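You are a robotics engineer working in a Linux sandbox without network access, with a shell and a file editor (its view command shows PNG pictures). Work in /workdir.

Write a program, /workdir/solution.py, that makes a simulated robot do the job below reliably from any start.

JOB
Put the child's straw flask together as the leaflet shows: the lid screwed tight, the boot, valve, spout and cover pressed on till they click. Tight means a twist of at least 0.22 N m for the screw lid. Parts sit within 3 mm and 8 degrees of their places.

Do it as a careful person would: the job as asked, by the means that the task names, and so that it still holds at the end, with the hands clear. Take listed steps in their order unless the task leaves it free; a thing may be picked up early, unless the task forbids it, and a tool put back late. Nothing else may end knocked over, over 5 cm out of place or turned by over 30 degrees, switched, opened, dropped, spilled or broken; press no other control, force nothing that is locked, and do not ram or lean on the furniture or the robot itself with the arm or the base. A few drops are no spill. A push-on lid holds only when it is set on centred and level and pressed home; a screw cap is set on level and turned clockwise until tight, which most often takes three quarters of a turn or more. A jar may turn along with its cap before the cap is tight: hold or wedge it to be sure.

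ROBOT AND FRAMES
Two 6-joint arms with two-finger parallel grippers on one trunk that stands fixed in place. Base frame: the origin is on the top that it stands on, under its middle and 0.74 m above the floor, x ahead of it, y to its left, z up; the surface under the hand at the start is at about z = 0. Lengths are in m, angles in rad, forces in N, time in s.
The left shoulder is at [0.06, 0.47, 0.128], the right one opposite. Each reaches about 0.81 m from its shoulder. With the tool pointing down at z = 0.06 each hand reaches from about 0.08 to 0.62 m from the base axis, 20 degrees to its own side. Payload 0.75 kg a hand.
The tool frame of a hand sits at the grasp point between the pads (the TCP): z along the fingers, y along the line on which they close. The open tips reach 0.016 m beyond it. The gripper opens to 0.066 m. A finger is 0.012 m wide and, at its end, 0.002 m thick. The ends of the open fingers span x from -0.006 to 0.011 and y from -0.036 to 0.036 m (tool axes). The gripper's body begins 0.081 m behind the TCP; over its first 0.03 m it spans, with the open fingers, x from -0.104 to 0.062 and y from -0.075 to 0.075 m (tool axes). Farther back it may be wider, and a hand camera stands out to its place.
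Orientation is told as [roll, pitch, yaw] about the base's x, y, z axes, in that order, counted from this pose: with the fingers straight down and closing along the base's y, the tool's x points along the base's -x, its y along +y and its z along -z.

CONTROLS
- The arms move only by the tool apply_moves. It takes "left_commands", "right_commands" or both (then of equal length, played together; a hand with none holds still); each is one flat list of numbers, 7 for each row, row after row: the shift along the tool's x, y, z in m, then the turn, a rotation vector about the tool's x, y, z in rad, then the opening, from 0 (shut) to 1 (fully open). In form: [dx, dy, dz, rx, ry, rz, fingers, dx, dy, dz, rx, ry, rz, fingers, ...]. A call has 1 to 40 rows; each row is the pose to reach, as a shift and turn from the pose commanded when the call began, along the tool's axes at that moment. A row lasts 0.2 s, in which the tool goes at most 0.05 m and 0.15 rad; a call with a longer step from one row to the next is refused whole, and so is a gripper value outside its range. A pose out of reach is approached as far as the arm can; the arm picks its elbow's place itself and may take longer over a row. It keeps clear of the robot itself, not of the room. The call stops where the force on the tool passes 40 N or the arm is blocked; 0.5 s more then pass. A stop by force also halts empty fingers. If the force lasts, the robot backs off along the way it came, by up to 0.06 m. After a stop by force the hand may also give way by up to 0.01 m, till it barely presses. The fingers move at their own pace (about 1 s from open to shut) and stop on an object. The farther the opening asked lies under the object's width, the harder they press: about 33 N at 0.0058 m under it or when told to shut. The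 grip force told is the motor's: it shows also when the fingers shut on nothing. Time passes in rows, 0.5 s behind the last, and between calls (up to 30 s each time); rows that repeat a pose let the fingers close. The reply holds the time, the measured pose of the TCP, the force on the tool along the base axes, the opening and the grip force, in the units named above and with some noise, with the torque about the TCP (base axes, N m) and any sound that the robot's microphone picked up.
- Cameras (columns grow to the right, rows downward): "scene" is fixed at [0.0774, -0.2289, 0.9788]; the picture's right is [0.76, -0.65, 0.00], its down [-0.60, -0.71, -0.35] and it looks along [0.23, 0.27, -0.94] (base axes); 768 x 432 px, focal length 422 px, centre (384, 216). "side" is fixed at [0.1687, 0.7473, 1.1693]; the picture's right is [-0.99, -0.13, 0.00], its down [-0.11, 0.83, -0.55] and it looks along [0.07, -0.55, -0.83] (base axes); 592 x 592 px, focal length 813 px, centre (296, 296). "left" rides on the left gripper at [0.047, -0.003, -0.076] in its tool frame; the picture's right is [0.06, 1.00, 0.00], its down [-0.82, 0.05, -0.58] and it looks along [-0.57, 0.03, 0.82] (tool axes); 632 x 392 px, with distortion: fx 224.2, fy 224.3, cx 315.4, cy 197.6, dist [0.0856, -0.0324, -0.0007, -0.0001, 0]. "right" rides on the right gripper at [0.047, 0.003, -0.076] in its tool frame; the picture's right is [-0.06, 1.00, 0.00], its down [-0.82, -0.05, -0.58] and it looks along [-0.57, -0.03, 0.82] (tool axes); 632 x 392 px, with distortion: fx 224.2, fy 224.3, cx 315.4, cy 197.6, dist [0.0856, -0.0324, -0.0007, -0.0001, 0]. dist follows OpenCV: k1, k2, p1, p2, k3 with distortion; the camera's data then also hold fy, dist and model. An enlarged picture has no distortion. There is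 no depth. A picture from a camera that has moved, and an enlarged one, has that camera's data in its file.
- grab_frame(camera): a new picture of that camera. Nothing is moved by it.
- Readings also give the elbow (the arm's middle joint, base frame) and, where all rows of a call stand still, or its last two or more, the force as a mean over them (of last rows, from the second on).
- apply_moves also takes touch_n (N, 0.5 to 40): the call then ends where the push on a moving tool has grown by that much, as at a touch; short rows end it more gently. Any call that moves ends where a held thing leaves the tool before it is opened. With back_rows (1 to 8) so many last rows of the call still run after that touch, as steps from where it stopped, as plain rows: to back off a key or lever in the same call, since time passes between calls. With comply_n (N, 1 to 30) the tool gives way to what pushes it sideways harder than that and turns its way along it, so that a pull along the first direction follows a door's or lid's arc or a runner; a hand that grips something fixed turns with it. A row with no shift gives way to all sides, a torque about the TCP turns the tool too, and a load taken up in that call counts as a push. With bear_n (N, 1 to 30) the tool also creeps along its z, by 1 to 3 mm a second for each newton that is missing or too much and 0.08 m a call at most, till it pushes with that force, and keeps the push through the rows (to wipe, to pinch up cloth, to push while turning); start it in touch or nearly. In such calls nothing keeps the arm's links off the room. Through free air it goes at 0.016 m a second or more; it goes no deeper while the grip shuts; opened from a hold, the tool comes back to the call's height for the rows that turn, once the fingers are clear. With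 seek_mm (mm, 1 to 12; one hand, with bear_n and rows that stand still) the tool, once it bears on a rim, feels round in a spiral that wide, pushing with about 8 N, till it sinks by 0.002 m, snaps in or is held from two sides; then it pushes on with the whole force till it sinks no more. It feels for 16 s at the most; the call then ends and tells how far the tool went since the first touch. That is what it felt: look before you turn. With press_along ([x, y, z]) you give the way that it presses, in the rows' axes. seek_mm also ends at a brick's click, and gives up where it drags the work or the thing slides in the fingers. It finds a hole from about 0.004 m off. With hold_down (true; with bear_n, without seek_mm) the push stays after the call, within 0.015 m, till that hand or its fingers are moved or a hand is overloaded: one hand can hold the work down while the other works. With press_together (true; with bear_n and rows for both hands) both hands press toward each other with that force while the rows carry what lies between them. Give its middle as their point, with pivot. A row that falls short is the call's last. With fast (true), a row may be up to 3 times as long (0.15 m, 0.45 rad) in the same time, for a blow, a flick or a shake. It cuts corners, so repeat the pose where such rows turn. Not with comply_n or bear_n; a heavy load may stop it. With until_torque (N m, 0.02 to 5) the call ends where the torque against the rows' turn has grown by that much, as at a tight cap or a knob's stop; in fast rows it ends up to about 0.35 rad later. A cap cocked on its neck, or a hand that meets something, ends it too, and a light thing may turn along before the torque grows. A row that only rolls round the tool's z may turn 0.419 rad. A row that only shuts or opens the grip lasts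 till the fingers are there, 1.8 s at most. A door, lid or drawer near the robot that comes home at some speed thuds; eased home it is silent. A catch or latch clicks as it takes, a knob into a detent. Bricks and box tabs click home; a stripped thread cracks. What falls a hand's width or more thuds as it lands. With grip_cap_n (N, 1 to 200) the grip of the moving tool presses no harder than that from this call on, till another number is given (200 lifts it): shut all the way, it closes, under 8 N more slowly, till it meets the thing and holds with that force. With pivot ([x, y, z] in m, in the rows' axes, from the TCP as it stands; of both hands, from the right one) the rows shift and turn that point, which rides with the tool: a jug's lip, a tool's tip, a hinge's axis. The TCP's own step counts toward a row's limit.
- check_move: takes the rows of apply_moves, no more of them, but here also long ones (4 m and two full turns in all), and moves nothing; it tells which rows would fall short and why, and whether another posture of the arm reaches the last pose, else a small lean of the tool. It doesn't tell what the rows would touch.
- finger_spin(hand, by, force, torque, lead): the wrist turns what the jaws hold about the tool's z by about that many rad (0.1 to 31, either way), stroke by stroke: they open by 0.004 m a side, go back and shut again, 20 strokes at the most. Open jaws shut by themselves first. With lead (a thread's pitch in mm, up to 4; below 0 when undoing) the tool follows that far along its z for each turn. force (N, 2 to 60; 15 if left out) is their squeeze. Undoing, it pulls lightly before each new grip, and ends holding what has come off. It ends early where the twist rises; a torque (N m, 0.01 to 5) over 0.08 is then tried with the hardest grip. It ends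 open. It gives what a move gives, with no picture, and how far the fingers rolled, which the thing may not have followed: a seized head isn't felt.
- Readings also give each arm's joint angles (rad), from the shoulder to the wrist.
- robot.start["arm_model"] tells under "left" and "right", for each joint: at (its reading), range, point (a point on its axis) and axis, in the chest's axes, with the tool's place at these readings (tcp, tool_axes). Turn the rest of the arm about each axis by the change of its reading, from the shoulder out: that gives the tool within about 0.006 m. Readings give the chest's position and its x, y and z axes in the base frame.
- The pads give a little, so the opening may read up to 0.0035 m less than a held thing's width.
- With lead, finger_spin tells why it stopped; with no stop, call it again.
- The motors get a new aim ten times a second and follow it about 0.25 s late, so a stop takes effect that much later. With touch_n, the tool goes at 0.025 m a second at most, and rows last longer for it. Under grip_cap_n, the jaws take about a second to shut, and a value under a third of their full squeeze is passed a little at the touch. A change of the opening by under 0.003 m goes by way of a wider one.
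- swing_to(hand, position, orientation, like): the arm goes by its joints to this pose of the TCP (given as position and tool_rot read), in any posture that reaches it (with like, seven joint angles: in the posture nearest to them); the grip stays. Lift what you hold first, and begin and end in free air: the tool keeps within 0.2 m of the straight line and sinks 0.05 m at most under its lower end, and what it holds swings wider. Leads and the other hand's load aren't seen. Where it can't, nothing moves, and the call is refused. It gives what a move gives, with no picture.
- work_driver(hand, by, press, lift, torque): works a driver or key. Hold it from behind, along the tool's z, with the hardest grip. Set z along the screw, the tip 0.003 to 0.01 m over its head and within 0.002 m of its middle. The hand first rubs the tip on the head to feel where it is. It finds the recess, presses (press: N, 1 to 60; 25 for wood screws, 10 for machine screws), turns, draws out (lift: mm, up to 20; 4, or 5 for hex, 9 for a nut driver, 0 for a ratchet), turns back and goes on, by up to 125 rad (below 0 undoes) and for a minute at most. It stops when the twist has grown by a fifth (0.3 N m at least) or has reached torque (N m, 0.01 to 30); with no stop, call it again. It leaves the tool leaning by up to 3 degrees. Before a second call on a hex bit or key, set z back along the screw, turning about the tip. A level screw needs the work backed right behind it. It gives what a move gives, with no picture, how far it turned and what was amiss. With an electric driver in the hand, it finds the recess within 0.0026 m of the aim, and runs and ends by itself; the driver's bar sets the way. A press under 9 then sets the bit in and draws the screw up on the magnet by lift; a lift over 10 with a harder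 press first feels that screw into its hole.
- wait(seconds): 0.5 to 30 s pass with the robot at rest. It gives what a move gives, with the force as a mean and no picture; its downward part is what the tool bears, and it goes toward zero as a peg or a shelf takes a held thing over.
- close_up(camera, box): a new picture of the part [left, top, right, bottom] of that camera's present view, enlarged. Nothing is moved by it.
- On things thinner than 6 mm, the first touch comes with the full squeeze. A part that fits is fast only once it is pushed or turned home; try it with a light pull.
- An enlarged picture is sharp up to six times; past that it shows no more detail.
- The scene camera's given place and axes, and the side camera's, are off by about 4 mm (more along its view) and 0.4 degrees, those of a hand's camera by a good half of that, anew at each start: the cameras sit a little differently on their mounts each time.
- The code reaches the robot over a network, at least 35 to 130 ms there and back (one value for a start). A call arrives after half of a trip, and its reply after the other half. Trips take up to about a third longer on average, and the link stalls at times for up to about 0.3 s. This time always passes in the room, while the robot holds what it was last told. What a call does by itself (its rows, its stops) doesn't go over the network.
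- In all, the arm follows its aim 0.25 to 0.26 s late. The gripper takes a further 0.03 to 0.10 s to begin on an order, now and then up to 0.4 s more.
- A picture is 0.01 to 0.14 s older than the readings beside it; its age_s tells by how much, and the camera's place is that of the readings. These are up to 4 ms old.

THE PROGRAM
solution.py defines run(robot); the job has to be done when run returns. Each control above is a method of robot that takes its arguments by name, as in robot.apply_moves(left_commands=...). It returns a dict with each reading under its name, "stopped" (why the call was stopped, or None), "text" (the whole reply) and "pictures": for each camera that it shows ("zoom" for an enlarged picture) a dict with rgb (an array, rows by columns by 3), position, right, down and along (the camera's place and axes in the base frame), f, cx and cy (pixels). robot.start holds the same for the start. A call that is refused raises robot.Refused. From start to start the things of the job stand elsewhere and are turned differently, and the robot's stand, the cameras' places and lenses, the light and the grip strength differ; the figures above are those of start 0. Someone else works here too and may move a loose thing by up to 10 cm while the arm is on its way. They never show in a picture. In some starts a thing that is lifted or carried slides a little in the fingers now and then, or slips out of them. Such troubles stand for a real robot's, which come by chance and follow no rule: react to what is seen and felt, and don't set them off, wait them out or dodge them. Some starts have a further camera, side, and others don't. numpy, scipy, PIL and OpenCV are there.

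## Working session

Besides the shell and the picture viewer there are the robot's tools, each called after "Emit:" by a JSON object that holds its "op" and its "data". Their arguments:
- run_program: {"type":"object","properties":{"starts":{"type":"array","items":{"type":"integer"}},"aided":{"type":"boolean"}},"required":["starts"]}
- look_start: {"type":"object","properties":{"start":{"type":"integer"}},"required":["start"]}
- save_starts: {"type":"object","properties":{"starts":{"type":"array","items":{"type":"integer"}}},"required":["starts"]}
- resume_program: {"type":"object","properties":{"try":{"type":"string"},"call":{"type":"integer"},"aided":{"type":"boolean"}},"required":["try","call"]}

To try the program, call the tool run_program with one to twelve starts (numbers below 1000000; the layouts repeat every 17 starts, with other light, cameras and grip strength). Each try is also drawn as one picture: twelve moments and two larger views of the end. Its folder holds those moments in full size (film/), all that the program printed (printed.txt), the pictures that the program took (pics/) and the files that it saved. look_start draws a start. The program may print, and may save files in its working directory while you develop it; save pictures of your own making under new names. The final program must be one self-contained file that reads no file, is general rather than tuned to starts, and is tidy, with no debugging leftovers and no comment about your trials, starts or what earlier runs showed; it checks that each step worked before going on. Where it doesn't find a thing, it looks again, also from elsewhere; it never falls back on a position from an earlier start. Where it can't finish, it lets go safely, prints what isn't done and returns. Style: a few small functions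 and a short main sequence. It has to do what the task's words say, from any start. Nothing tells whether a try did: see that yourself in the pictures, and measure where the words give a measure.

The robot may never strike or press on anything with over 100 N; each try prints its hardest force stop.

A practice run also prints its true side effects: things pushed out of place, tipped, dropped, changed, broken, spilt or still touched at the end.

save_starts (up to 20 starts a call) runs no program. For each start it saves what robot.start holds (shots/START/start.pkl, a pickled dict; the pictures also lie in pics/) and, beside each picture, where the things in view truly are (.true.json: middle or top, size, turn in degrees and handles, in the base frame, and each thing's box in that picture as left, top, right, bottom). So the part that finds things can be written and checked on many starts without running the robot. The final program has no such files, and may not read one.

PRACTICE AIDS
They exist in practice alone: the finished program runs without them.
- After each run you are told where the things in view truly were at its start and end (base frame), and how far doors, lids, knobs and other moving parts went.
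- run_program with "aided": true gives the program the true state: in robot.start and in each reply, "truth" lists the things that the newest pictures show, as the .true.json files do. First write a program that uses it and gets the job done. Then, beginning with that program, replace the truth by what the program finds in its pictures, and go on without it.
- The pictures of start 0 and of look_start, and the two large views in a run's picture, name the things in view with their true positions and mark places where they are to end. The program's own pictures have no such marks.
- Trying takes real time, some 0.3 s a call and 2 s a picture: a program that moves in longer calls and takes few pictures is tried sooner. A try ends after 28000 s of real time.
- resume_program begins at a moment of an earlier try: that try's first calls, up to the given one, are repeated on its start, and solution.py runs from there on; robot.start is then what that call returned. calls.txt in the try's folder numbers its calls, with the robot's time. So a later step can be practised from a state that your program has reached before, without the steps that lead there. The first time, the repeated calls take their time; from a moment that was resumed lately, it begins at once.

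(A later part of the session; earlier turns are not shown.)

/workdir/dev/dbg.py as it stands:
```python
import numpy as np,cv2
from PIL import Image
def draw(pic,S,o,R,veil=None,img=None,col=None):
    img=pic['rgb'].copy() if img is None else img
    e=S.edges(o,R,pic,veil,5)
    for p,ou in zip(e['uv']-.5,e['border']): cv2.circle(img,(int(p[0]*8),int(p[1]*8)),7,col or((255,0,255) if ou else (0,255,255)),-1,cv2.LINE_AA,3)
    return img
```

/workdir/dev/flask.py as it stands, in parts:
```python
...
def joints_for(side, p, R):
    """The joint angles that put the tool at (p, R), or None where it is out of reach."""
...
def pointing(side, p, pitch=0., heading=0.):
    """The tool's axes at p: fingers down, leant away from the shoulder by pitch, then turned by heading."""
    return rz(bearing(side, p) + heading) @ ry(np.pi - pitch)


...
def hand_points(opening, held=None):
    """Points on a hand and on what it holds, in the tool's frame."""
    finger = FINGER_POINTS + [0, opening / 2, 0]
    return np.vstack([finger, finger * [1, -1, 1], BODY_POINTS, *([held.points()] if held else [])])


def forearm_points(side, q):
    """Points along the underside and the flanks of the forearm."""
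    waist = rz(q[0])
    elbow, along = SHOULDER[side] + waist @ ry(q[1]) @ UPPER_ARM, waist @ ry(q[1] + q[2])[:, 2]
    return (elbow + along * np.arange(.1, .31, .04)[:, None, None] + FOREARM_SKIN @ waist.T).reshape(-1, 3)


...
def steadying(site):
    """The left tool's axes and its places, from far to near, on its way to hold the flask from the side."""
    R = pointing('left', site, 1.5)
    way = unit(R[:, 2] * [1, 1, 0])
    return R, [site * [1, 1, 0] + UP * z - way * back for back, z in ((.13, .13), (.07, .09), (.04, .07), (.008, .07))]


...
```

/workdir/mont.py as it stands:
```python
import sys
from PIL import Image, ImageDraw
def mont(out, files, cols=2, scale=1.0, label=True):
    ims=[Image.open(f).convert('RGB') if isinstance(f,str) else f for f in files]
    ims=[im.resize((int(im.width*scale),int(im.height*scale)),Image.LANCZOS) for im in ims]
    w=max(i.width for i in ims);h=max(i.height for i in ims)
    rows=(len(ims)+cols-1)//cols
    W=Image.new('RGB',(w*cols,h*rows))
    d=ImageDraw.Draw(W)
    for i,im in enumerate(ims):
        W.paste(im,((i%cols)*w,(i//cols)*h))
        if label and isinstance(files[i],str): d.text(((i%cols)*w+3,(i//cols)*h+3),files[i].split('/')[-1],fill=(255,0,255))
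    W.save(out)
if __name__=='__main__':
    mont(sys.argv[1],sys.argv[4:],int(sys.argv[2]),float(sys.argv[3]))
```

```bash
cd /workdir; for s in 132 143; do echo == $s; awk '/STEP.*straw/{f=1} f{print; n++} n>42{exit}' runs/032_start$s/out.txt | cut -c1-200; done; cat dev/tr.py | head -120
```

```text
== 132
== STEP mount straw c270 t=478
 look#69 c272 r straw 0.96 [-3.4,4.5,-5.8,-7.5,-28.5] s21 chi 8.6
 look#70 c274 r straw 0.99 [-0.4,-0.1,-0.7,-1.6,4.1] s6 chi 0.6
  settle x6 last [-0.1,1.1,0.7]
 SHUT c280 right straw [275.0,-466.0,4.0] pitch 0.03 q6 0.1 F[0.4, 0.9, 7.3] T[0.01, 0.15, 0.0] open 10.1 grip 33  
 hold#71 c283 r straw 0.99 [-1.0,-4.5,0.9,-24.8,19.2] s12
 look#72 c284 r stack 0.87 [1.2,-0.1,0.8,0.1,-5.1] s14 chi 1.0
 look#73 c286 r stack 0.89 [-0.1,0.1,0.2,-0.5,1.8] s5 chi 0.3
 hold#74 c288 r straw 0.98 [1.4,-0.6,-0.6,-2.7,-3.4] s12
 look#75 c289 r stack 0.88 [0.2,0.3,0.2,1.8,-0.3] s4 chi 1.8
  settle x8 last [-0.6,1.0,0.3]
 lower c299 0.137 [-0.4,0.0,-3.4] F[-2.0, -3.2, 7.8] T[0.11, -0.01, -0.02] open 9.9 grip 34  
 lower c302 0.031 [-1.3,-4.7,-9.7] F[1.2, 1.5, 37.1] T[-0.16, 0.0, -0.02] open 1.0 grip 33  
 travel c302 r need -30
the straw has left the fingers
!! TROUBLE c303 ['attempt:1857', 'mount:1718', 'set_on:1670', '<genexpr>:1670', 'line_up:1621', 'study:1583', 'check_hold:1490']
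   truth boot(218,-139,0) ring(218,-140,94) seal(218,-139,112) straw(173,-67,242 TILT36) flask(218,-139,4) lid(218,-139,106) valve(96,-100,0) spout(381,-206,0) cover(217,-244,0)
 spot#76 c309 scene stack 0.85/0.85 at [231.0,-132.0] dz 0 up 1.0
 spot#77 c310 scene straw 0.80/0.50 at [231.0,-132.0] dz -2 up 1.0
 spot#78 c311 scene straw 0.96/0.93 at [175.0,-87.0] dz 3 up 0.0
 spot#79 c312 scene valve 0.85/0.85 at [102.0,-103.0] dz -39 up 1.0
 spot#80 c313 scene spout 0.88/0.88 at [394.0,-217.0] dz -8 up 1.0
 spot#81 c314 scene cover 0.95/0.95 at [224.0,-248.0] dz -2 up 1.0
 look#82 c316 r straw 0.91 [-3.8,5.3,1.1,-9.3,5.5] s27 chi 1.1
 look#83 c318 r straw 0.97 [2.1,3.8,-5.8,-1.8,1.1] s5 chi 11.7
  settle x6 last [-1.1,0.0,0.5]
 SHUT c324 right straw [172.0,-81.0,7.0] pitch 0.01 q6 0.2 F[-1.1, -4.3, 0.3] T[0.0, 0.01, -0.02] open 12.0 grip 33 thud 
 hold#84 c326 r straw 0.97 [2.6,1.3,-8.5,14.2,-14.1] s12
  settle x2 last [-1.2,0.8,1.4]
 look#85 c333 r straw 0.87 [-8.5,0.4,-13.6,37.0,-37.0] s26 chi 47.6
 chi 23.7
 look#86 c335 r straw 0.95 [3.1,-3.8,3.1,-14.5,14.3] s9 chi 31.6
 chi 3.0
the right arm was stopped: stopped in row 1 (right hand): the force on the tool passed its limit at 40 N (the readings are from after the stop); the commanded pose is now the measured one
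  settle x11 last [0.5,-1.1,-3.0]
!! TROUBLE c346 ['attempt:1857', 'mount:1717', 'fetch:1561', 'pick:1482', 'close_on:1476', 'settle:693', 'glide:675', 'follow:665']
   truth boot(218,-139,0) ring(218,-140,94) seal(218,-139,112) straw(13,-222,-6 TILT88) flask(218,-139,4) lid(218,-139,106) valve(96,-100,0) spout(381,-206,0) cover(217,-244,0)
 spot#87 c353 scene stack 0.88/0.88 at [226.0,-143.0] dz 3 up 1.0
 spot#88 c354 scene straw 0.86/0.83 at [-34.0,-268.0] dz -2 up 0.0
 spot#89 c355 scene straw 0.86/0.83 at [-21.0,-274.0] dz -3 up 0.0
 spot#90 c356 scene straw 0.85/0.82 at [72.0,-184.0] dz -49 up 0.0
 spot#91 c357 scene straw 0.36/-0.07 at [-154.0,-14.0] dz -31 up 0.0
 spot#92 c358 scene straw 0.50/-0.06 at [28.0,736.0] dz 101 up 1.0
== 143
== STEP mount straw c248 t=537
 look#62 c250 r straw 0.96 [12.4,-2.4,-9.4,17.7,-32.2] s21 chi 14.9
 look#63 c252 r straw 0.98 [3.5,2.3,-2.2,12.0,-18.0] s7 chi 4.1
  settle x5 last [-0.6,0.4,1.7]
 SHUT c257 right straw [376.0,-296.0,3.0] pitch 0.03 q6 -0.1 F[-0.6, 0.1, 4.8] T[0.03, -0.03, 0.03] open 9.5 grip 33  
 hold#64 c259 r straw 0.91 [-1.5,-4.2,2.7,-29.4,20.7] s12
 look#65 c260 r stack 0.75 [-0.9,0.2,0.4,-0.8,-1.5] s14 chi 0.2
 look#66 c262 r stack 0.80 [-1.3,1.2,0.8,10.0,13.8] s6 chi 15.9
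 hold#67 c264 r straw 0.97 [0.8,1.1,-2.3,8.2,-4.4] s12
 look#68 c265 r stack 0.81 [0.5,-0.5,0.3,-2.1,-6.8] s4 chi 6.2
  settle x7 last [0.7,-0.1,1.2]
 lower c274 0.137 [-0.3,-0.8,-3.3] F[-2.8, -5.2, 6.2] T[-0.06, 0.06, 0.0] open 9.5 grip 33  
the right arm was stopped: stopped in row 5 (right hand): the force on the tool passed its limit at 41 N (the readings are from after the stop); the commanded pose is now the measured one
!! TROUBLE c276 ['attempt:1857', 'mount:1718', 'set_on:1670', '<genexpr>:1670', 'lower:1641', 'glide:675', 'follow:665']
   truth boot(176,-85,-1 TILT5) ring(174,-93,91 TILT5) seal(174,-94,112 TILT5) straw(184,-73,134 TILT24) flask(175,-89,3 TILT5) lid(173,-94,106 TILT5) valve(346,-75,0) spout(317,7,0) cover(175,-226,0)
 spot#69 c283 scene stack 0.84/0.84 at [177.0,-79.0] dz -12 up 1.0
 spot#70 c284 scene stack 0.84/0.84 at [176.0,-79.0] dz -12 up 1.0
 spot#71 c285 scene stack 0.45/-0.08 at [682.0,-484.0] dz 121 up 0.0
 spot#72 c286 scene stack 0.32/0.02 at [175.0,-205.0] dz -12 up 1.0
 spot#73 c287 scene stack 0.40/0.37 at [410.0,-570.0] dz 38 up 0.0
 spot#74 c288 scene straw 0.00/0.00 at [177.0,-79.0] dz 0 up 1.0
 spot#75 c289 scene straw 0.96/0.96 at [176.0,-79.0] dz -32 up 1.0
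 spot#76 c290 scene valve 0.98/0.98 at [344.0,-74.0] dz -21 up 1.0
 spot#77 c291 scene spout 0.93/0.93 at [315.0,3.0] dz -17 up 1.0
 spot#78 c292 scene cover 0.96/0.96 at [176.0,-223.0] dz -13 up 1.0
 look#79 c294 r stack 0.82 [-3.2,-5.1,-0.7,-6.8,13.5] s19 chi 3.1
 look#80 c296 r stack 0.82 [0.1,-0.5,-0.0,-1.4,1.2] s4 chi 0.8
  settle x7 last [0.4,0.0,1.4]
 SHUT c303 right stack [174.0,-83.0,-0.0] pitch 0.00 q6 0.9 F[0.4, 0.2, -0.1] T[-0.02, 0.04, 0.01] open 54.9 grip 33  
 travel c303 r need 4
 hold#81 c305 r stack 0.78 [0.9,0.9,0.1,3.8,-9.4] s12
  settle x2 last [-0.1,0.3,0.2]
 site [340.0,-240.0,0.0] []
 look#82 c311 r stack 0.73 [0.8,0.9,0.5,2.8,-4.5] s16 chi 0.4
 look#83 c313 r stack 0.77 [-0.3,0.0,-0.1,2.0,-1.5] s5 chi 0.3
  settle x5 last [-0.5,-0.1,-0.3]
 SHUT c318 right stack [40.0,-160.0,0.0] pitch 0.00 q6 0.2 F[0.0, 0.5, 7.2] T[-0.08, -0.06, -0.03] open 54.3 grip 32  
 hold#84 c320 r stack 0.79 [0.7,1.3,-1.8,15.6,-2.8] s12
  settle x2 last [-2.1,0.8,-0.7]
 look#85 c326 r straw 0.01 [-9.7,0.7,-15.2,99.4,-0.5] s20
 look#86 c328 r straw 0.45 [4.6,-23.9,-12.0,-53.7,-90.1] s20
 spot#87 c330 right straw 0.25/-0.07 at [176.0,-84.0] dz -18 up 1.0
the straw is not where it was
"""dev tracing: compact log lines, overlays, checkpoints"""
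import numpy as np,os,pickle,time,sys,traceback
from PIL import Image
from dbg import draw
from prof import SHORT,true_base
N=[0]; SAVE=[True]; KEEP=[.75]; RB=[None]; MISS=[]
def c(): return 'c%d'%(len(RB[0].log)-1+RB[0].offset) if RB[0] else ''
def mm(v,d=1): return str((np.asarray(v)*1e3).round(d).tolist()).replace(' ','')
def overlay(pic,part,o,R,veil,found,args):
    N[0]+=1
    if SAVE[0]:
        os.makedirs('v',exist_ok=True); Image.fromarray(draw(pic,part.shape,o,R,veil)).save('v/%03d.jpg'%N[0],quality=85)
        if found<KEEP[0] and args:
            slim={k:v for k,v in pic.items() if k in('rgb','f','fy','cx','cy','dist','position','right','down','along')}
            if veil: keep=veil.pic; veil.pic=slim
            pickle.dump((slim,part.shape,part.o,part.R,*args,veil),open('v/%03d.pkl'%N[0],'wb'))
            if veil: veil.pic=keep
def truth(*names):
    rb=RB[0]
    if not rb or 'truth' not in rb.start: return
    T={SHORT.get(t['name'],t['name']):t for t in rb.grab_frame(camera='scene')['truth']}
    print('   truth',*['%s(%.0f,%.0f,%.0f%s)'%(n,*(true_base(t)[:2]*1e3),t['foot_top_z'][0]*1e3,' TILT%d'%t['tilt'] if t['tilt']>1 else '') for n,t in T.items() if n in (names or SHORT.values())])
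def arm(h):
    r=h.robot.last; return 'F%s T%s open %.1f grip %.0f %s %s'%(h.force.tolist(),h.torque.tolist(),h.opening*1e3,r[h.side+'_finger_force'],h.heard,(h.stopped or '')[:70])
def trace(kind,*a):
    if kind=='miss': MISS.append(a[0]); return
    if MISS: print('  settle x%d last %s'%(len(MISS),mm(MISS[-1]))); MISS.clear()
    if kind in('look','hold'):
        hand,part,pic,veil,found,o,R,spread,ds,lean=a; overlay(pic,part,o,R,veil,found,(spread,ds,lean))
        ch=np.r_[o-part.o,np.cross(part.R[:,2],R[:,2])[:2]]
        print(' %s#%d %s %s %s %.2f %s s%.0f'%(kind,N[0],c(),hand.side[0],part.name,found,mm(ch),spread*1e3),end='' if kind=='look' and found>=.6 else '\n')
    elif kind=='spot':
        cam,part,pic,veil,found,o,R,score=a; overlay(pic,part,o,R,veil,found,None)
        print(' spot#%d %s %s %s %.2f/%.2f at %s dz %.0f up %.1f'%(N[0],c(),getattr(cam,'side',None) or cam.name,part.name,found,score,mm(part.o[:2],0),(o[2]-part.o[2])*1e3,part.R[2,2]))
    elif kind=='chi': print(' chi %.1f'%a[0])
    elif kind=='travel': print(' travel',c(),a[0].side[0],'need %.0f'%(a[1]*1e3)) if a[1]<.004 else 0
    elif kind=='found': pass
    elif kind=='shut': h=a[0]; R=h.pose()[1]; print(' SHUT',c(),h.side,a[1].name,mm(a[1].o,0),'pitch %.2f q6 %.1f'%(np.arccos(-R[2,2]),h.q[5]),arm(h))
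    elif kind=='lower': print(' lower',c(),round(a[1],4),mm(a[2]),arm(a[0]))
    elif kind=='stroke': print(' stroke',c(),'%.2f q6 %.2f z %.1f'%(a[1],a[0].q[5],a[0].pose()[0][2]*1e3),arm(a[0]))
    elif kind=='trouble': print('!! TROUBLE',c(),[f'{f.name}:{f.lineno}' for f in traceback.extract_tb(sys.exc_info()[2])]); truth()
    elif kind=='step':
        job,name,args=a; truth(*[n for n in list(job.heights)[-1:]+['flask'] if n in job.heights]); rb=RB[0]
        print('== STEP',name,*args,c(),'t=%.0f'%rb.last['clock'],flush=True)
        things=job.hands+job.cameras
        for h in things: h.robot=None
        for h in job.hands: h.view=None
        os.makedirs('ck',exist_ok=True); pickle.dump((job,int(c()[1:])),open('ck/%s.pkl'%'_'.join([name,*args]),'wb'))
        for h in things: h.robot=rb
    elif kind=='site':
        if a[1] or trace.site!=mm(a[0],0): trace.site=mm(a[0],0); print(' site',trace.site,a[1])
    else: print(' ',kind,*a)
trace.site=None
def load(path):
    job,RB[0].offset=pickle.load(open(path,'rb'))
    for h in job.hands+job.cameras: h.robot=RB[0]
    return job
```

```bash
cd /workdir; cat src/h_plan.py; ls runs/033_start137 runs/033_start137/pics | head -60
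```

```text
# ---------------------------------------------------------------- planning

VIEW_OFFSETS = ((.06, 0), (.03, .06), (.03, -.06), (0, .07), (0, -.07), (-.03, .05), (-.03, -.05), (0, 0))
HEADROOM = .028                                            # of a held part that passes over the stack
Grasp = namedtuple('Grasp', 'hand R')


def opening_for(part):
    return min(FULL_OPENING, part.facts.width + .02)


def grip_point(part, R):
    """Where the tool, with the axes R, must be to grip the part."""
    p = part.at(part.facts.grip) - R @ PAD
    return p + UP * max(0, .002 - (FINGER_POINTS @ R.T + p)[:, 2].min())


def hovering(part, R):
    """Where the tool is straight over its grip on the part, with the fingertips clear of its top."""
    return np.r_[grip_point(part, R)[:2], part.points()[:, 2].max() + .023]


def viewpoints(room, hand, part, R, up=.063):
    """Clear places this high over a part from which the empty hand, with the axes R, sees it; the best first."""
    back, side = unit(R[:, :2].T * [1, 1, 0]) * (.3 + up / .09)
    places = [hovering(part, R) + UP * up + back * b + side * s for b, s in VIEW_OFFSETS]
    points, posts = hand_points(FULL_OPENING), room.posts()
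    return [p for p in places if hand.faces(part, p, R) and merit(room, hand, [p], R, points, posts) > 1]


def side_views(foot, R):
    """Two places for a held part's foot, about this one, from which the camera sees past it to what is below."""
    back = unit(R[:, 0] * [1, 1, 0]) * (-.018 - .06 * R[2, 0])
    return [foot + back + unit(R[:, 1] * [1, 1, 0]) * y for y in (.075, -.06)]


def merit(room, hand, places, R, points, posts):
    """How well the hand can be at all these places with the axes R: 0 if it cannot, over 1 if it can with some to spare."""
    postures = [joints_for(hand.side, p, R) for p in places]
    if not all(allowed(q) for q in postures):
        return 0
    gap = min(room.clearance(np.vstack([points @ R.T + p, forearm_points(hand.side, q)]), posts) for p, q in zip(places, postures))
    roomy = gap > ROOM_TO_SPARE * room.care and all(allowed(q, room.care) for q in postures)
    comfort = min(gap, .018) - .03 * np.arccos(min(1, -R[2, 2])) - .0015 * abs(postures[0][5]) - .006 * abs(postures[0][3])
    return (gap > .001) * (.5 + roomy + comfort)


def ranked(options, least=1):
    return [option for merit, option in sorted(options, key=lambda pair: -pair[0]) if merit > least]


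def grasps(room, hands, part):
    """The ways to grip a part, the best first."""
    points, axis = hand_points(opening_for(part)), part.R[:, 2]
    posts = np.array([*(room.snug_posts if part.aloft else room.posts)(part.name), *part.loop_posts()])
    if part.upright():
        pitches = (-.6, -.45, -.3, 0, .15, .3, .45, .6) + (.75, .9) * (room.care < 1)
        tools = [between(UP, axis) @ rz(a) @ ry(np.pi - pitch) for a in np.arange(0, 6.2, .2) for pitch in pitches]
    else:
        tools = [rz(np.arctan2(axis[1], axis[0]) + a) @ ry(np.pi - pitch) for a in (0, np.pi) for pitch in np.arange(-.9, 1, .1)]
    return ranked((merit(room, hand, [grip_point(part, R), hovering(part, R), hovering(part, R) + UP * .04], R, points, posts), Grasp(hand, R))
                  for hand in hands for R in tools)


def seat_on(stack, name, height):
    """Where the foot of a part is, at this height, on its way down to its place on the stack."""
    return stack.at(height) + (PEG_OFFSET * stack.peg if name == 'valve' else 0)


def suits(held, R, stack):
    """Whether, with the tool's axes R, the camera sees the work and the fingers keep off the lid's peg."""
    steep = R[2, 0] > -.4 if held.name == 'straw' else R[2, 2] < -.68
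    return steep and (held.name not in ('valve', 'spout') or abs(R[:, 1] @ stack.peg) < .38)


def loop_factor(room, held, R, site):
    """0 if the ring's loop would be in the left hand's way at the site; the more over 1, the farther it is from other parts."""
    if held.loop is None:
        return 1
    way = R @ held.R[:, 0]
    gaps = [apart(site + way * .06, part.o) for part in room.parts.values() if part.name not in ('stack', 'ring')]
    return (way @ unit((SHOULDER['left'] - site) * [1, 1, 0]) < .2) * (1 + .2 * min([.12, *gaps]))


def turns(held, axis):
    """The tool's axes, all round, with which a held part lies along this axis."""
    return [turn(axis * a) @ between(held.R[:, 2], axis) for a in np.arange(0, 6.2, .2)]


def table_puts(room, hand, held, spot, least=0):
    """The tool's axes with which a held part can be put on the table as spot is; the best first."""
    points, posts = hand_points(opening_for(held), held), room.posts(held.name)
    return ranked([(merit(room, hand, [spot.o + UP * z - R @ held.o for z in (0, .035)], R, points, posts)
                    * (held.name == 'ring' or loop_factor(room, held, R, spot.o)), R) for R in turns(held, spot.R[:, 2])], least)


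def stack_puts(room, hand, held, least=0):
    """The tool's axes with which a held part can be put on the stack; the best first."""
    stack, options = room.parts['stack'], []
    over, seat = stack.at(stack.shape.height + HEADROOM), seat_on(stack, held.name, held.facts.release)
    laden = hand_points(opening_for(held), held), room.posts(held.name)
    bare = hand_points(opening_for(held)), room.snug_posts(held.name)
    for R in (R for R in turns(held, UP) if suits(held, R, stack)):
        above = merit(room, hand, [foot - R @ held.o for foot in (over, *side_views(over, R))], R, *laden)
        both = above and min(above, .03 + merit(room, hand, [seat - R @ held.o], R, *bare))
        options.append((both * loop_factor(room, held, R, stack.o), R))
    return ranked(options, least)


def routes(room, hands, part, spots=(None,)):
    """The grasps, the best first, with which a part can be put on one of these spots or else on the stack; each with its spot."""
    tried = set()
    for hand, R in grasps(room, hands, part):
        held = part.moved(-grip_point(part, R) @ R, R.T)
        kind = hand.side, *held.R[:, 2].round(1), *held.R[:, 0].round(1) * (part.name == 'ring')
        if kind not in tried and viewpoints(room, hand, part, R):
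            tried.add(kind)
            for spot in spots:
                if table_puts(room, hand, held, spot, 1) if spot else stack_puts(room, hand, held, 1):
                    yield Grasp(hand, R), spot


def gets_at(room, hands, part):
    return any(viewpoints(room, hand, part, R) for hand, R in grasps(room, hands, part))


def blockers(room, hands, part):
    """The loose parts, the nearest first, that keep the hands from a part."""
    away = sorted((other for other in room.near(part, .3) if other.name not in ('holder', 'straw', part.aloft and 'stack')),
                  key=lambda other: apart(other.o, part.o))
    if not gets_at(room.but(without=away), hands, part):
        return []
    for other in away[::-1]:
        if gets_at(room.but(without=set(away) - {other}), hands, part):
            away.remove(other)
    return away


def steadying(site):
    """The left tool's axes and its places, from far to near, on its way to hold the flask from the side."""
    R = pointing('left', site, 1.5)
    way = unit(R[:, 2] * [1, 1, 0])
    return R, [site * [1, 1, 0] + UP * z - way * back for back, z in ((.13, .13), (.07, .09), (.04, .07), (.008, .07))]


def hinders(site, part, margin=.012):
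    """Whether a loose part would be in the way of the work at this site."""
    if part.aloft or part.name in ('stack', 'straw'):
        return False
    if part.name in ('valve', 'spout', 'cover', 'holder'):
        R, places = steadying(site)
        P = np.vstack([hand_points(FULL_OPENING) @ R.T + p for p in places])
        if any(np.maximum(np.hypot(P[:, 0] - x, P[:, 1] - y) - radius, P[:, 2] - top).min() < margin for x, y, radius, top in part.posts()):
            return True
    return any(apart(site, post) < post[2] + (.058 if part.name == 'flask' else .085) for post in part.posts())


def crowd(room, site):
    return [part for part in room.parts.values() if part.name != 'holder' and hinders(site, part)]


def workable(room, site):
    """Whether both arms can work on a flask that stands here."""
    R, places = steadying(site)
    fixed = room.posts(*(name for name in room.parts if name != 'holder'))
    return (all(reaches('left', p, R) and room.clearance(hand_points(FULL_OPENING) @ R.T + p, fixed) > .012 for p in places)
            and all(reaches('right', p, pointing('right', p)) for z in (.12, .3) for p in circle(.03, 4) + site + UP * z)
            and room.clearance(np.vstack([circle(.11, 16) + UP * .21, circle(.06, 12)]) + site, fixed) > .015
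            and not ('holder' in room.parts and hinders(site, room.parts['holder'])))


def sites(room, stack):
    """The workable places for the stack; first those that call for the least moving about."""
    def effort(site):
        return len(crowd(room, site)) + .8 * (site is not here) + 2 * apart(site, (.24, -.15))

    here = stack.o * [1, 1, 0]
    return (site for site in sorted([here, *block((140, 440), (-300, 0), (0, 0))], key=effort) if workable(room, site))


def free_spots(room, part, site, lying=False, far=False):
    """The part at scattered places out of the way, in the right arm's easy reach unless far; the roomiest and nearest first."""
    posts, options, kept = room.posts(part.name), [], []
    for place in block((0, 440), (-440, 320), (0, 0))[::2]:
        gap = room.clearance(place[None] + UP * .02, posts) - max(part.shape.radius, lying * part.shape.height / 2)
        reach = apart(place, SHOULDER['right'])
        if gap > .03 * room.care and (reach > .5 if far else .2 < reach < .5) and apart(place, site) > .15 and apart(place, part.o) > .03:
            options.append((min(gap, .07) - .05 * apart(place, part.o), place))
    for place in ranked(options, -1):
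        if len(kept) < 16 and all(apart(place, other) > .02 + .04 * (lying or far) for other in kept):
            kept.append(place)
            for axis in circle(1, 8) if lying else [UP]:
                spot = part.aligned(place + lying * (UP * part.shape.radius - axis * part.shape.height / 2), axis)
                spot.aloft, spot.loop = False, None
                if not hinders(site, spot, .02):
                    yield spot


def spots_for(room, part, site):
    """Lists of spots for a part, the most wanted first: clear sites for the stack, then near before far, upright before lying."""
    if part.name == 'stack':
        clear = (other for other in sites(room, part) if not crowd(room, other) and apart(other, part.o) > .02)
        yield from ([part.aligned(other, UP)] for other in islice(clear, 12))
    for far in (False, True):
        if part.name != 'straw':
            yield list(free_spots(room, part, site, False, far))
        if part.can_lie() and not part.upright():
            yield list(free_spots(room, part, site, True, far))
runs/033_start137:
calls.txt
film
film.png
log.pkl
out.txt
pics
printed.txt
solution.py
v

runs/033_start137/pics:
251_scene.json
251_scene.png
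253_zoom.json
253_zoom.png
255_zoom.json
255_zoom.png
263_zoom.json
263_zoom.png
265_zoom.json
265_zoom.png
267_zoom.json
267_zoom.png
271_scene.json
271_scene.png
273_scene.json
273_scene.png
274_scene.json
274_scene.png
276_scene.json
276_scene.png
277_scene.json
277_scene.png
279_scene.json
279_scene.png
280_scene.json
280_scene.png
282_scene.json
282_scene.png
283_scene.json
283_scene.png
285_scene.json
285_scene.png
286_scene.json
286_scene.png
288_scene.json
288_scene.png
289_scene.json
289_scene.png
290_scene.json
290_scene.png
```

```bash
cd /workdir; cat src/f_room.py src/g_find.py
```

```text
# ---------------------------------------------------------------- keeping clear

FINGER_POINTS = np.vstack([block(xs, ys, (z, z)) for xs, ys, z in (
    ((-2, 8), (0, 2), 16), ((-7, 11), (1, 8), 0), ((-13, 16), (3, 16), -20), ((-20, 22), (4, 35), -40), ((-27, 28), (6, 42), -60))])
BODY_POINTS = np.vstack([block((-32, 32), (-75, 75), (-105, -81)), block((35, 65), (-14, 14), (-90, -66)),
                         block((-111, -45), (-30, 30), (-130, -81)), block((-40, 40), (-40, 40), (-220, -125))])
FOREARM_SKIN = np.array([(0, y, z) for y, z in ((0, -.04), (.035, -.02), (-.035, -.02))])
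POLE = [(0, 0, .052, .08), (0, 0, .04, .14), (-.015, 0, .04, 2), (-.07, 0, .05, 2)]       # posts are (x, y, radius, top)
BASES = [(.06, y, radius, top) for y in (.47, -.47) for radius, top in ((.112, .105), (.07, .2))]
TALLEST, OWN_GROUND, ROOM_TO_SPARE = .27, .29, .007


class Room:
    """What stands on the table. Beyond the arms' own ground and that on which parts were seen there may be anything.

    Its care, up to 1, is how much of the usual margins a plan must keep.
    """

    def __init__(self):
        self.parts, self.ground = {}, [np.array([(x, y, 0) for x in (-.2, .22) for y in (-.6, .6)])]
        self.fence, self.care = None, 1

    def add(self, part, margin):
        """Enter a part, and take the ground to be free within this margin of it."""
        self.parts[part.name] = part
        self.ground += [circle(part.shape.radius + margin, 12) + end for end in (part.o, part.at(part.shape.height))]
        self.fence = ConvexHull(np.vstack(self.ground)[:, :2]).equations

    def but(self, *parts, without=()):
        """The room as it would be with these parts where they say, and without those."""
        twin = copy(self)
        twin.parts = {part.name: part for part in (*self.parts.values(), *parts) if part not in without}
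        return twin

    def near(self, part, distance):
        return [other for other in self.parts.values() if other.name != part.name and apart(other.o, part.o) < distance]

    def posts(self, *ignore):
        return np.array([*POLE, *BASES, *(post for name, part in self.parts.items() if name not in ignore for post in part.posts())])

    def snug_posts(self, *ignore):
        """The posts, with the stack as it is shaped and a little slimmer, for a hand that works right on it."""
        stack = self.parts['stack']
        tiers = [(*stack.at(z)[:2], r - ROOM_TO_SPARE, z - ROOM_TO_SPARE) for r, z in stack.shape.corners]
        return np.array([*self.posts('stack', *ignore), *tiers])

    def clearance(self, P, posts):
        """The least distance from the points P to the posts, the table and the unknown ground."""
        x, y, radius, top = posts.T
        gaps = [np.maximum(np.hypot(P[:, :1] - x, P[:, 1:2] - y) - radius, P[:, 2:] - top).min(), 10 * (P[:, 2].min() + .002)]
        if self.fence is not None:
            inside = .03 * (1 - self.care) - (P[:, :2] @ self.fence[:, :2].T + self.fence[:, 2]).max(1)
            own = np.minimum(OWN_GROUND - np.hypot(P[:, 0] - SHOULDER['left'][0], abs(P[:, 1]) - SHOULDER['left'][1]), .6 - abs(P[:, 1]))
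            gaps.append(np.maximum(np.maximum(inside, own) + .4 * P[:, 2], P[:, 2] - TALLEST).min())
        return min(gaps)


def hand_points(opening, held=None):
    """Points on a hand and on what it holds, in the tool's frame."""
    finger = FINGER_POINTS + [0, opening / 2, 0]
    return np.vstack([finger, finger * [1, -1, 1], BODY_POINTS, *([held.points()] if held else [])])


def forearm_points(side, q):
    """Points along the underside and the flanks of the forearm."""
    waist = rz(q[0])
    elbow, along = SHOULDER[side] + waist @ ry(q[1]) @ UPPER_ARM, waist @ ry(q[1] + q[2])[:, 2]
    return (elbow + along * np.arange(.1, .31, .04)[:, None, None] + FOREARM_SKIN @ waist.T).reshape(-1, 3)


def allowed(q, spare=0):
    """Whether a posture is within the joints' ranges, with the elbow over the table; spare, up to 1, narrows them."""
    if q is None:
        return False
    low, high = np.array([[-2.7, -.85, .5, -1.3, -1.55, -2.88], [2.7, 1.6, 2.8, 1.3, 2.15, 2.88]])
    margin = spare * np.array([.1, .08, .27, .15, .08, .12])
    return ((low + margin < q).all() and (q < high - np.minimum(margin, .1)).all() and abs(q[4]) > .2 + .1 * spare
            and np.sin(-q[1]) * abs(np.sin(q[0])) < .45 - .04 * spare)


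def reaches(side, p, R):
    return allowed(joints_for(side, p, R), 1)


def sweep(corners):
    """Joint waypoints through these postures."""
    path = []
    for a, b in zip(corners, corners[1:]):
        n = int(max(abs(b - a)[:3].sum() / .07, abs(b - a).sum() / .12)) + 1
        path += [a + (b - a) * t for t in np.arange(1, n + 1) / n]
    return path


def lifts(hand, p, R, gap):
    """Postures from the pose (p, R) up, or else back, as far as the arm gets without coming closer to anything."""
    postures = [hand.solve(p, R)]
    for _ in range(14):
        steps = [p + .02 * unit(UP - R[:, 2] * back) for back in (0, 1, 4)]
        for p in (p for p in steps if allowed(joints_for(hand.side, p, R), .3)):
            q = hand.solve(p, R)
            if gap(q) > min(.01, gap(postures[0]) - .003):
                postures.append(q)
                break
        else:
            break
    return postures


def detours(a, b):
    """Postures round about the straight way between two postures, with the tool leaning as it does there."""
    swerves = [(waist, lift, bend, 0, -lift - bend, 0) for waist in (-.25, 0, .25)
               for lift, bend in ((-.25, .3), (-.3, .1), (-.6, .6), (-.6, .3), (-.9, .7), (.2, -.4), (0, -.4))]
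    return [q for t in (0, .5, 1) for q in a + (b - a) * t + swerves if allowed(q)]


def cheapest(nodes, costs, goal, gap, least):
    """The cheapest way from the first node to the goal; links not in costs cost more the closer they pass things."""
    lengths = np.linalg.norm((nodes[:, None] - nodes) * [.4, .4, .3, .08, .08, .05], axis=2) + .02
    free = np.array([gap(q) > least for q in nodes])
    graph = np.where(free[:, None] & free, lengths, np.inf)
    graph[tuple(np.array(list(costs)).T)] = list(costs.values())
    while True:
        before, way = dijkstra(graph, indices=0, return_predecessors=True)[1], [goal]
        while way[0] > 0:
            way.insert(0, before[way[0]])
        fresh = [link for link in zip(way, way[1:]) if link not in costs]
        if way[0] < 0 or not fresh:
            return list(nodes[way]) if way[0] == 0 else None
        for a, b in fresh:
            gaps = np.array([gap(q) for q in sweep([nodes[a], nodes[b]])] + [gap(nodes[a])])
            crowding = 10 * np.mean(ramp(gaps, .03, .005) ** 2) * lengths[a, b] + .3 * ramp(gaps.min(), .025, .005)
            graph[a, b] = costs[a, b] = lengths[a, b] + crowding if gaps.min() > least else np.inf


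def travel(room, hand, p, R):
    """Go up, across and down to (p, R), on a short way that keeps well clear of everything."""
    opening = hand.opening if hand.held else max(hand.opening, hand.grip * FULL_OPENING)
    points, posts, gaps = hand_points(opening, hand.held), room.posts(), {}

    def gap(q):
        if q.tobytes() not in gaps:
            at, axes = hand.pose(q)
            P = np.vstack([points @ axes.T + at, forearm_points(hand.side, q)])
            gaps[q.tobytes()] = min(room.clearance(P, posts), P[:, 2].min() + .005)
        return gaps[q.tobytes()]

    up, down = lifts(hand, *hand.pose(), gap), lifts(hand, p, R, gap)[::-1]
    goal = len(up + down) - 1
    costs = {(0, 0): np.inf, **{(i, i + 1): .03 for i in range(goal) if i != len(up) - 1}}
    nodes = np.array(up + down + detours(up[0], down[-1]))
    way = cheapest(nodes, dict(costs), goal, gap, .006) or cheapest(nodes, costs, goal, gap, -.002)
    if not way:
        raise Trouble(f'the {hand.side} hand has no clear way')
    trace('travel', hand, min(gap(q) for q in sweep(way)[3:-3] or way), len(way))
    hand.follow(sweep(way))


# ---------------------------------------------------------------- finding things

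def on_level(pic, through, z):
    """Where the camera's ray through a point comes down to the height z."""
    eye = pic['position']
    return eye + (through - eye) * (z - eye[2]) / min(through[2] - eye[2], -1e-6)


def resting(part, fallen):
    """The ways in which a part can rest on the table: as it belongs and, if it may have fallen, on its side."""
    rests = [part.placed(UP * STRAW_FOOT * (part.name == 'straw'), LEVEL)]
    if fallen and part.can_lie():
        rests += [part.placed(UP * part.shape.radius, rz(a) @ ry(np.pi / 2)) for a in np.arange(0, 2 * np.pi, .26)]
    for rest in rests:
        rest.aloft = False
    return rests


def shifted(pic, rest, through):
    """The resting part, moved over the table until the picture shows its middle in line with a point."""
    middle = rest.at(rest.shape.height / 2)
    return rest.moved(on_level(pic, through, middle[2]) - middle, LEVEL)


def spots(pic, rests):
    """The four likeliest poses of a part in a wide picture, the best first."""
    (rows, columns), shape, matches = pic['rgb'].shape[:2], rests[0].shape, []
    for u in np.linspace(32, columns - 32, columns // 64 + 1):
        for v in np.linspace(32, rows - 32, rows // 64 + 1):
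            ray = pic['along'] + ((u - pic['cx']) * pic['right'] + (v - pic['cy']) * pic['down']) / pic['f']
            parts = [shifted(pic, rest, pic['position'] + ray) for rest in rests]
            if not (-.35 < parts[0].o[0] < .8 and abs(parts[0].o[1]) < .75):
                continue
            uv = project(pic, np.vstack([part.points() for part in parts]))
            tile = cropped(pic, 1, np.maximum(uv.min(0) - 40, 0).astype(int), np.maximum(uv.max(0) + 40, 1).astype(int))
            for part in parts if layer(tile, shape.tints[0]).max() > .5 else ():
                for pixels in (34, 8):
                    found = search(tile, shape, part.o, part.R, pixels * ((part.o - pic['position']) @ pic['along']) / pic['f'])
                    for _, o in found:
                        part = shifted(pic, part, o + part.R[:, 2] * shape.height / 2)
                matches += [(score, part) for score, _ in found if score > .3]
    kept = []
    for _, part in sorted(matches, key=lambda match: -match[0]):
        if all(apart(part.o, other.o) > .025 or part.R[:, 2] @ other.R[:, 2] < .5 for other in kept):
            kept.append(part)
    yield from kept[:4]


def on_paper(pic, part):
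    """From 0 to 1: how much the ground about a part looks like the leaflet and not like the table."""
    def coolness(P):
        rgb = sample(pic, 'soft', project(pic, P))
        rgb = rgb[(rgb.max(1) > 100) & (rgb.min(1) > .55 * rgb.max(1))]
        return np.median(rgb[:, 2] / rgb[:, 0]) if len(rgb) else np.nan

    around = np.vstack([circle(part.shape.radius + gap, 48) for gap in (.008, .016, .024)]) + part.o * [1, 1, 0]
    return ramp(np.nan_to_num(coolness(around) - coolness(block((50, 350), (-350, 350), (0, 0)))), .035, .08)


def confirm(camera, pic, part, room):
    """How well an enlarged picture shows the part about this pose, and the part where it does."""
    distance, in_holder = np.linalg.norm(part.o - pic['position']), part.name == 'straw' and part.upright() and not part.aloft
    zoom = camera.picture(part.points(), .025 / distance * pic['f'])
    stacked_with = [other for other in room.near(part, .03) if other.aloft or part.aloft]
    veil = camera.veil(zoom, [Part('holder', part.o * [1, 1, 0], shape=HOLDER)] if in_holder else stacked_with)
    lean = .1 if part.aloft or not part.upright() else .03 if in_holder or isinstance(camera, Hand) else .005
    found, o, R, _ = locate(zoom, part.shape, part.o, part.R, .02, .06 * distance, lean, veil)
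    seen = part.placed(o, R)
    score = (found - .2 * on_paper(pic, part) - .3 * ramp(tinted(zoom, seen, veil), .35, .1)
             - .2 * ramp(abs(o[2] - part.o[2]) / distance, .05, .15) - .03 * (not part.upright()))
    trace('spot', camera, part, zoom, veil, found, o, R, score)
    if seen.loop is not None:
        aim_loop(zoom, seen)
    axis = R[:, 2] if part.aloft else UP if part.upright() else unit(R[:, 2] * [1, 1, 0])
    return score, shifted(zoom, seen.aligned(part.o, axis), seen.at(seen.shape.height / 2))


def recognise(camera, pic, part, room, fallen):
    """The part where it was noted or else at one of its likeliest spots in a wide picture; None if it is at none."""
    best = .72, None
    for guess in chain([room.parts[part.name]] if part.name in room.parts else [], spots(pic, resting(part, fallen))):
        best = max(best, confirm(camera, pic, guess, room), key=lambda pair: pair[0])
        if best[0] > GOOD_FIT:
            break
    return best[1]
```

```bash
cd /workdir; export OMP_NUM_THREADS=1 OPENBLAS_NUM_THREADS=1; cat > tmp/c1.py <<'E'
import sys; sys.path.insert(0,'/workdir/dev')
import flask as F, numpy as np
from scipy.spatial import cKDTree
for site in ([.16,-.16,0],[.24,-.15,0],[.34,-.24,0],[.3,0,0],[.14,-.05,0]):
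    site=np.array(site)
    R,places=F.steadying(site)
    for k,p in enumerate(places):
        q=F.joints_for('left',p,R)
        L=np.vstack([F.hand_points(.066)@R.T+p,F.forearm_points('left',q)]); t=cKDTree(L)
        out=[]
        for h in np.arange(-2.8,2.9,.4):
            Rr=F.pointing('right',site,0,h); pr=site+F.UP*.12-Rr@F.LID_PAD
            out.append(t.query(F.hand_points(.066)@Rr.T+pr)[0].min())
        print(site[:2],k,'Rx z %.2f'%R[2,0],'top %.0f'%(L[:-18,2].max()*1e3),(np.array(out)*1e3).round(0).astype(int).tolist())
E
python3 tmp/c1.py; grep -h stroke runs/032_start137/out.txt runs/032_start139/out.txt | cut -c1-150; rm -f tmp/a.png; python3 mont.py tmp/a.png 3 0.6 runs/033_start137/pics/27[1479]_scene.png runs/033_start137/pics/28[25]_scene.png
```

```text
[ 0.16 -0.16] 0 Rx z -1.00 top 250 [85, 85, 68, 62, 62, 64, 63, 77, 77, 78, 66, 63, 62, 64, 64]
[ 0.16 -0.16] 1 Rx z -1.00 top 210 [49, 44, 37, 37, 41, 36, 37, 31, 31, 28, 38, 37, 39, 37, 36]
[ 0.16 -0.16] 2 Rx z -1.00 top 190 [45, 44, 41, 34, 37, 34, 38, 26, 26, 25, 35, 34, 37, 35, 40]
[ 0.16 -0.16] 3 Rx z -1.00 top 190 [19, 19, 18, 5, 11, 7, 8, 24, 24, 23, 13, 5, 8, 10, 9]
[ 0.24 -0.15] 0 Rx z -1.00 top 250 [78, 84, 84, 66, 63, 62, 64, 64, 78, 77, 78, 64, 64, 62, 63]
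[ 0.24 -0.15] 1 Rx z -1.00 top 210 [40, 51, 43, 36, 37, 40, 36, 37, 29, 31, 29, 37, 36, 41, 37]
[ 0.24 -0.15] 2 Rx z -1.00 top 190 [42, 46, 43, 41, 34, 38, 34, 39, 26, 25, 26, 40, 34, 38, 34]
[ 0.24 -0.15] 3 Rx z -1.00 top 190 [21, 19, 19, 13, 6, 8, 9, 9, 23, 23, 24, 9, 10, 8, 5]
[ 0.34 -0.24] 0 Rx z -1.00 top 250 [62, 75, 84, 85, 68, 62, 62, 64, 63, 77, 77, 78, 66, 63, 62]
[ 0.34 -0.24] 1 Rx z -1.00 top 210 [37, 39, 49, 44, 37, 37, 41, 36, 37, 31, 31, 28, 38, 36, 39]
[ 0.34 -0.24] 2 Rx z -1.00 top 190 [38, 41, 45, 44, 41, 34, 37, 34, 38, 26, 26, 25, 36, 34, 38]
[ 0.34 -0.24] 3 Rx z -1.00 top 190 [9, 23, 19, 19, 17, 5, 10, 8, 7, 24, 24, 23, 12, 6, 7]
[0.3 0. ] 0 Rx z -1.00 top 250 [71, 85, 85, 71, 62, 63, 64, 62, 74, 78, 78, 69, 62, 62, 65]
[0.3 0. ] 1 Rx z -1.00 top 210 [38, 46, 47, 38, 37, 39, 37, 37, 32, 29, 29, 39, 37, 38, 38]
[0.3 0. ] 2 Rx z -1.00 top 190 [41, 45, 45, 41, 36, 35, 34, 37, 25, 25, 27, 30, 34, 37, 34]
[0.3 0. ] 3 Rx z -1.00 top 190 [23, 21, 20, 23, 9, 6, 4, 10, 23, 23, 24, 19, 5, 10, 7]
[ 0.14 -0.05] 0 Rx z -1.00 top 250 [85, 81, 64, 64, 62, 63, 66, 78, 77, 77, 63, 64, 62, 62, 68]
[ 0.14 -0.05] 1 Rx z -1.00 top 210 [52, 41, 36, 37, 39, 36, 38, 28, 31, 31, 37, 36, 41, 37, 37]
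[ 0.14 -0.05] 2 Rx z -1.00 top 190 [47, 42, 41, 34, 38, 34, 36, 25, 26, 26, 38, 34, 37, 34, 41]
[ 0.14 -0.05] 3 Rx z -1.00 top 190 [20, 19, 10, 9, 7, 6, 12, 23, 24, 24, 7, 8, 10, 5, 17]
 stroke c224 5.65 q6 2.89 z 133.6 F[-0.1, 0.8, 6.1] T[0.08, 0.06, 0.05] open 54.1 grip 33  
 stroke c255 11.28 q6 2.87 z 128.3 F[-0.9, 1.3, 5.8] T[-0.1, 0.1, 0.07] open 54.0 grip 33  
 stroke c272 13.07 q6 0.41 z 128.8 F[1.6, -0.3, 4.9] T[0.21, 0.01, 0.04] open 54.0 grip 33  
 stroke c279 13.15 q6 -1.29 z 129.7 F[-0.4, -0.8, 2.9] T[-0.12, 0.15, -0.11] open 54.8 grip 34  stopped in row 3 (right hand): the torque grew by the 
 stroke c280 13.15 q6 -1.28 z 129.7 F[0.4, -0.3, 0.8] T[-0.07, 0.09, 0.24] open 54.8 grip 33  
 stroke c281 13.15 q6 -1.25 z 129.6 F[-0.4, -1.3, 0.3] T[-0.02, 0.11, 0.28] open 54.8 grip 33  
 stroke c282 13.15 q6 -1.22 z 129.6 F[1.7, 3.1, 2.0] T[-0.03, 0.06, 0.32] open 54.8 grip 33  
 stroke c283 13.15 q6 -1.19 z 129.7 F[-0.7, -0.5, -0.5] T[0.17, -0.07, 0.49] open 54.8 grip 33  
 stroke c185 5.64 q6 2.84 z 133.9 F[1.0, 2.9, 10.7] T[-0.01, 0.06, 0.05] open 54.3 grip 31  
 stroke c192 11.28 q6 2.84 z 130.9 F[2.0, 1.4, 8.1] T[-0.05, 0.01, 0.04] open 54.9 grip 31  
 stroke c212 12.99 q6 -0.13 z 130.3 F[0.3, 0.0, -0.6] T[-0.03, 0.01, -0.23] open 54.9 grip 30  stopped in row 40 (right hand): the torque grew by the 
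 stroke c213 12.99 q6 -0.13 z 130.2 F[1.1, 2.1, 3.5] T[-0.13, 0.14, 0.2] open 54.9 grip 31  
 stroke c214 12.99 q6 -0.10 z 130.1 F[1.7, 2.5, 3.4] T[-0.08, 0.04, 0.27] open 54.9 grip 31  
 stroke c215 12.99 q6 -0.07 z 130.1 F[1.4, 1.4, 3.9] T[-0.12, 0.11, 0.3] open 54.9 grip 31  
 stroke c216 12.99 q6 -0.03 z 130.0 F[1.7, 1.4, 6.9] T[-0.11, 0.12, 0.45] open 54.9 grip 31  
```

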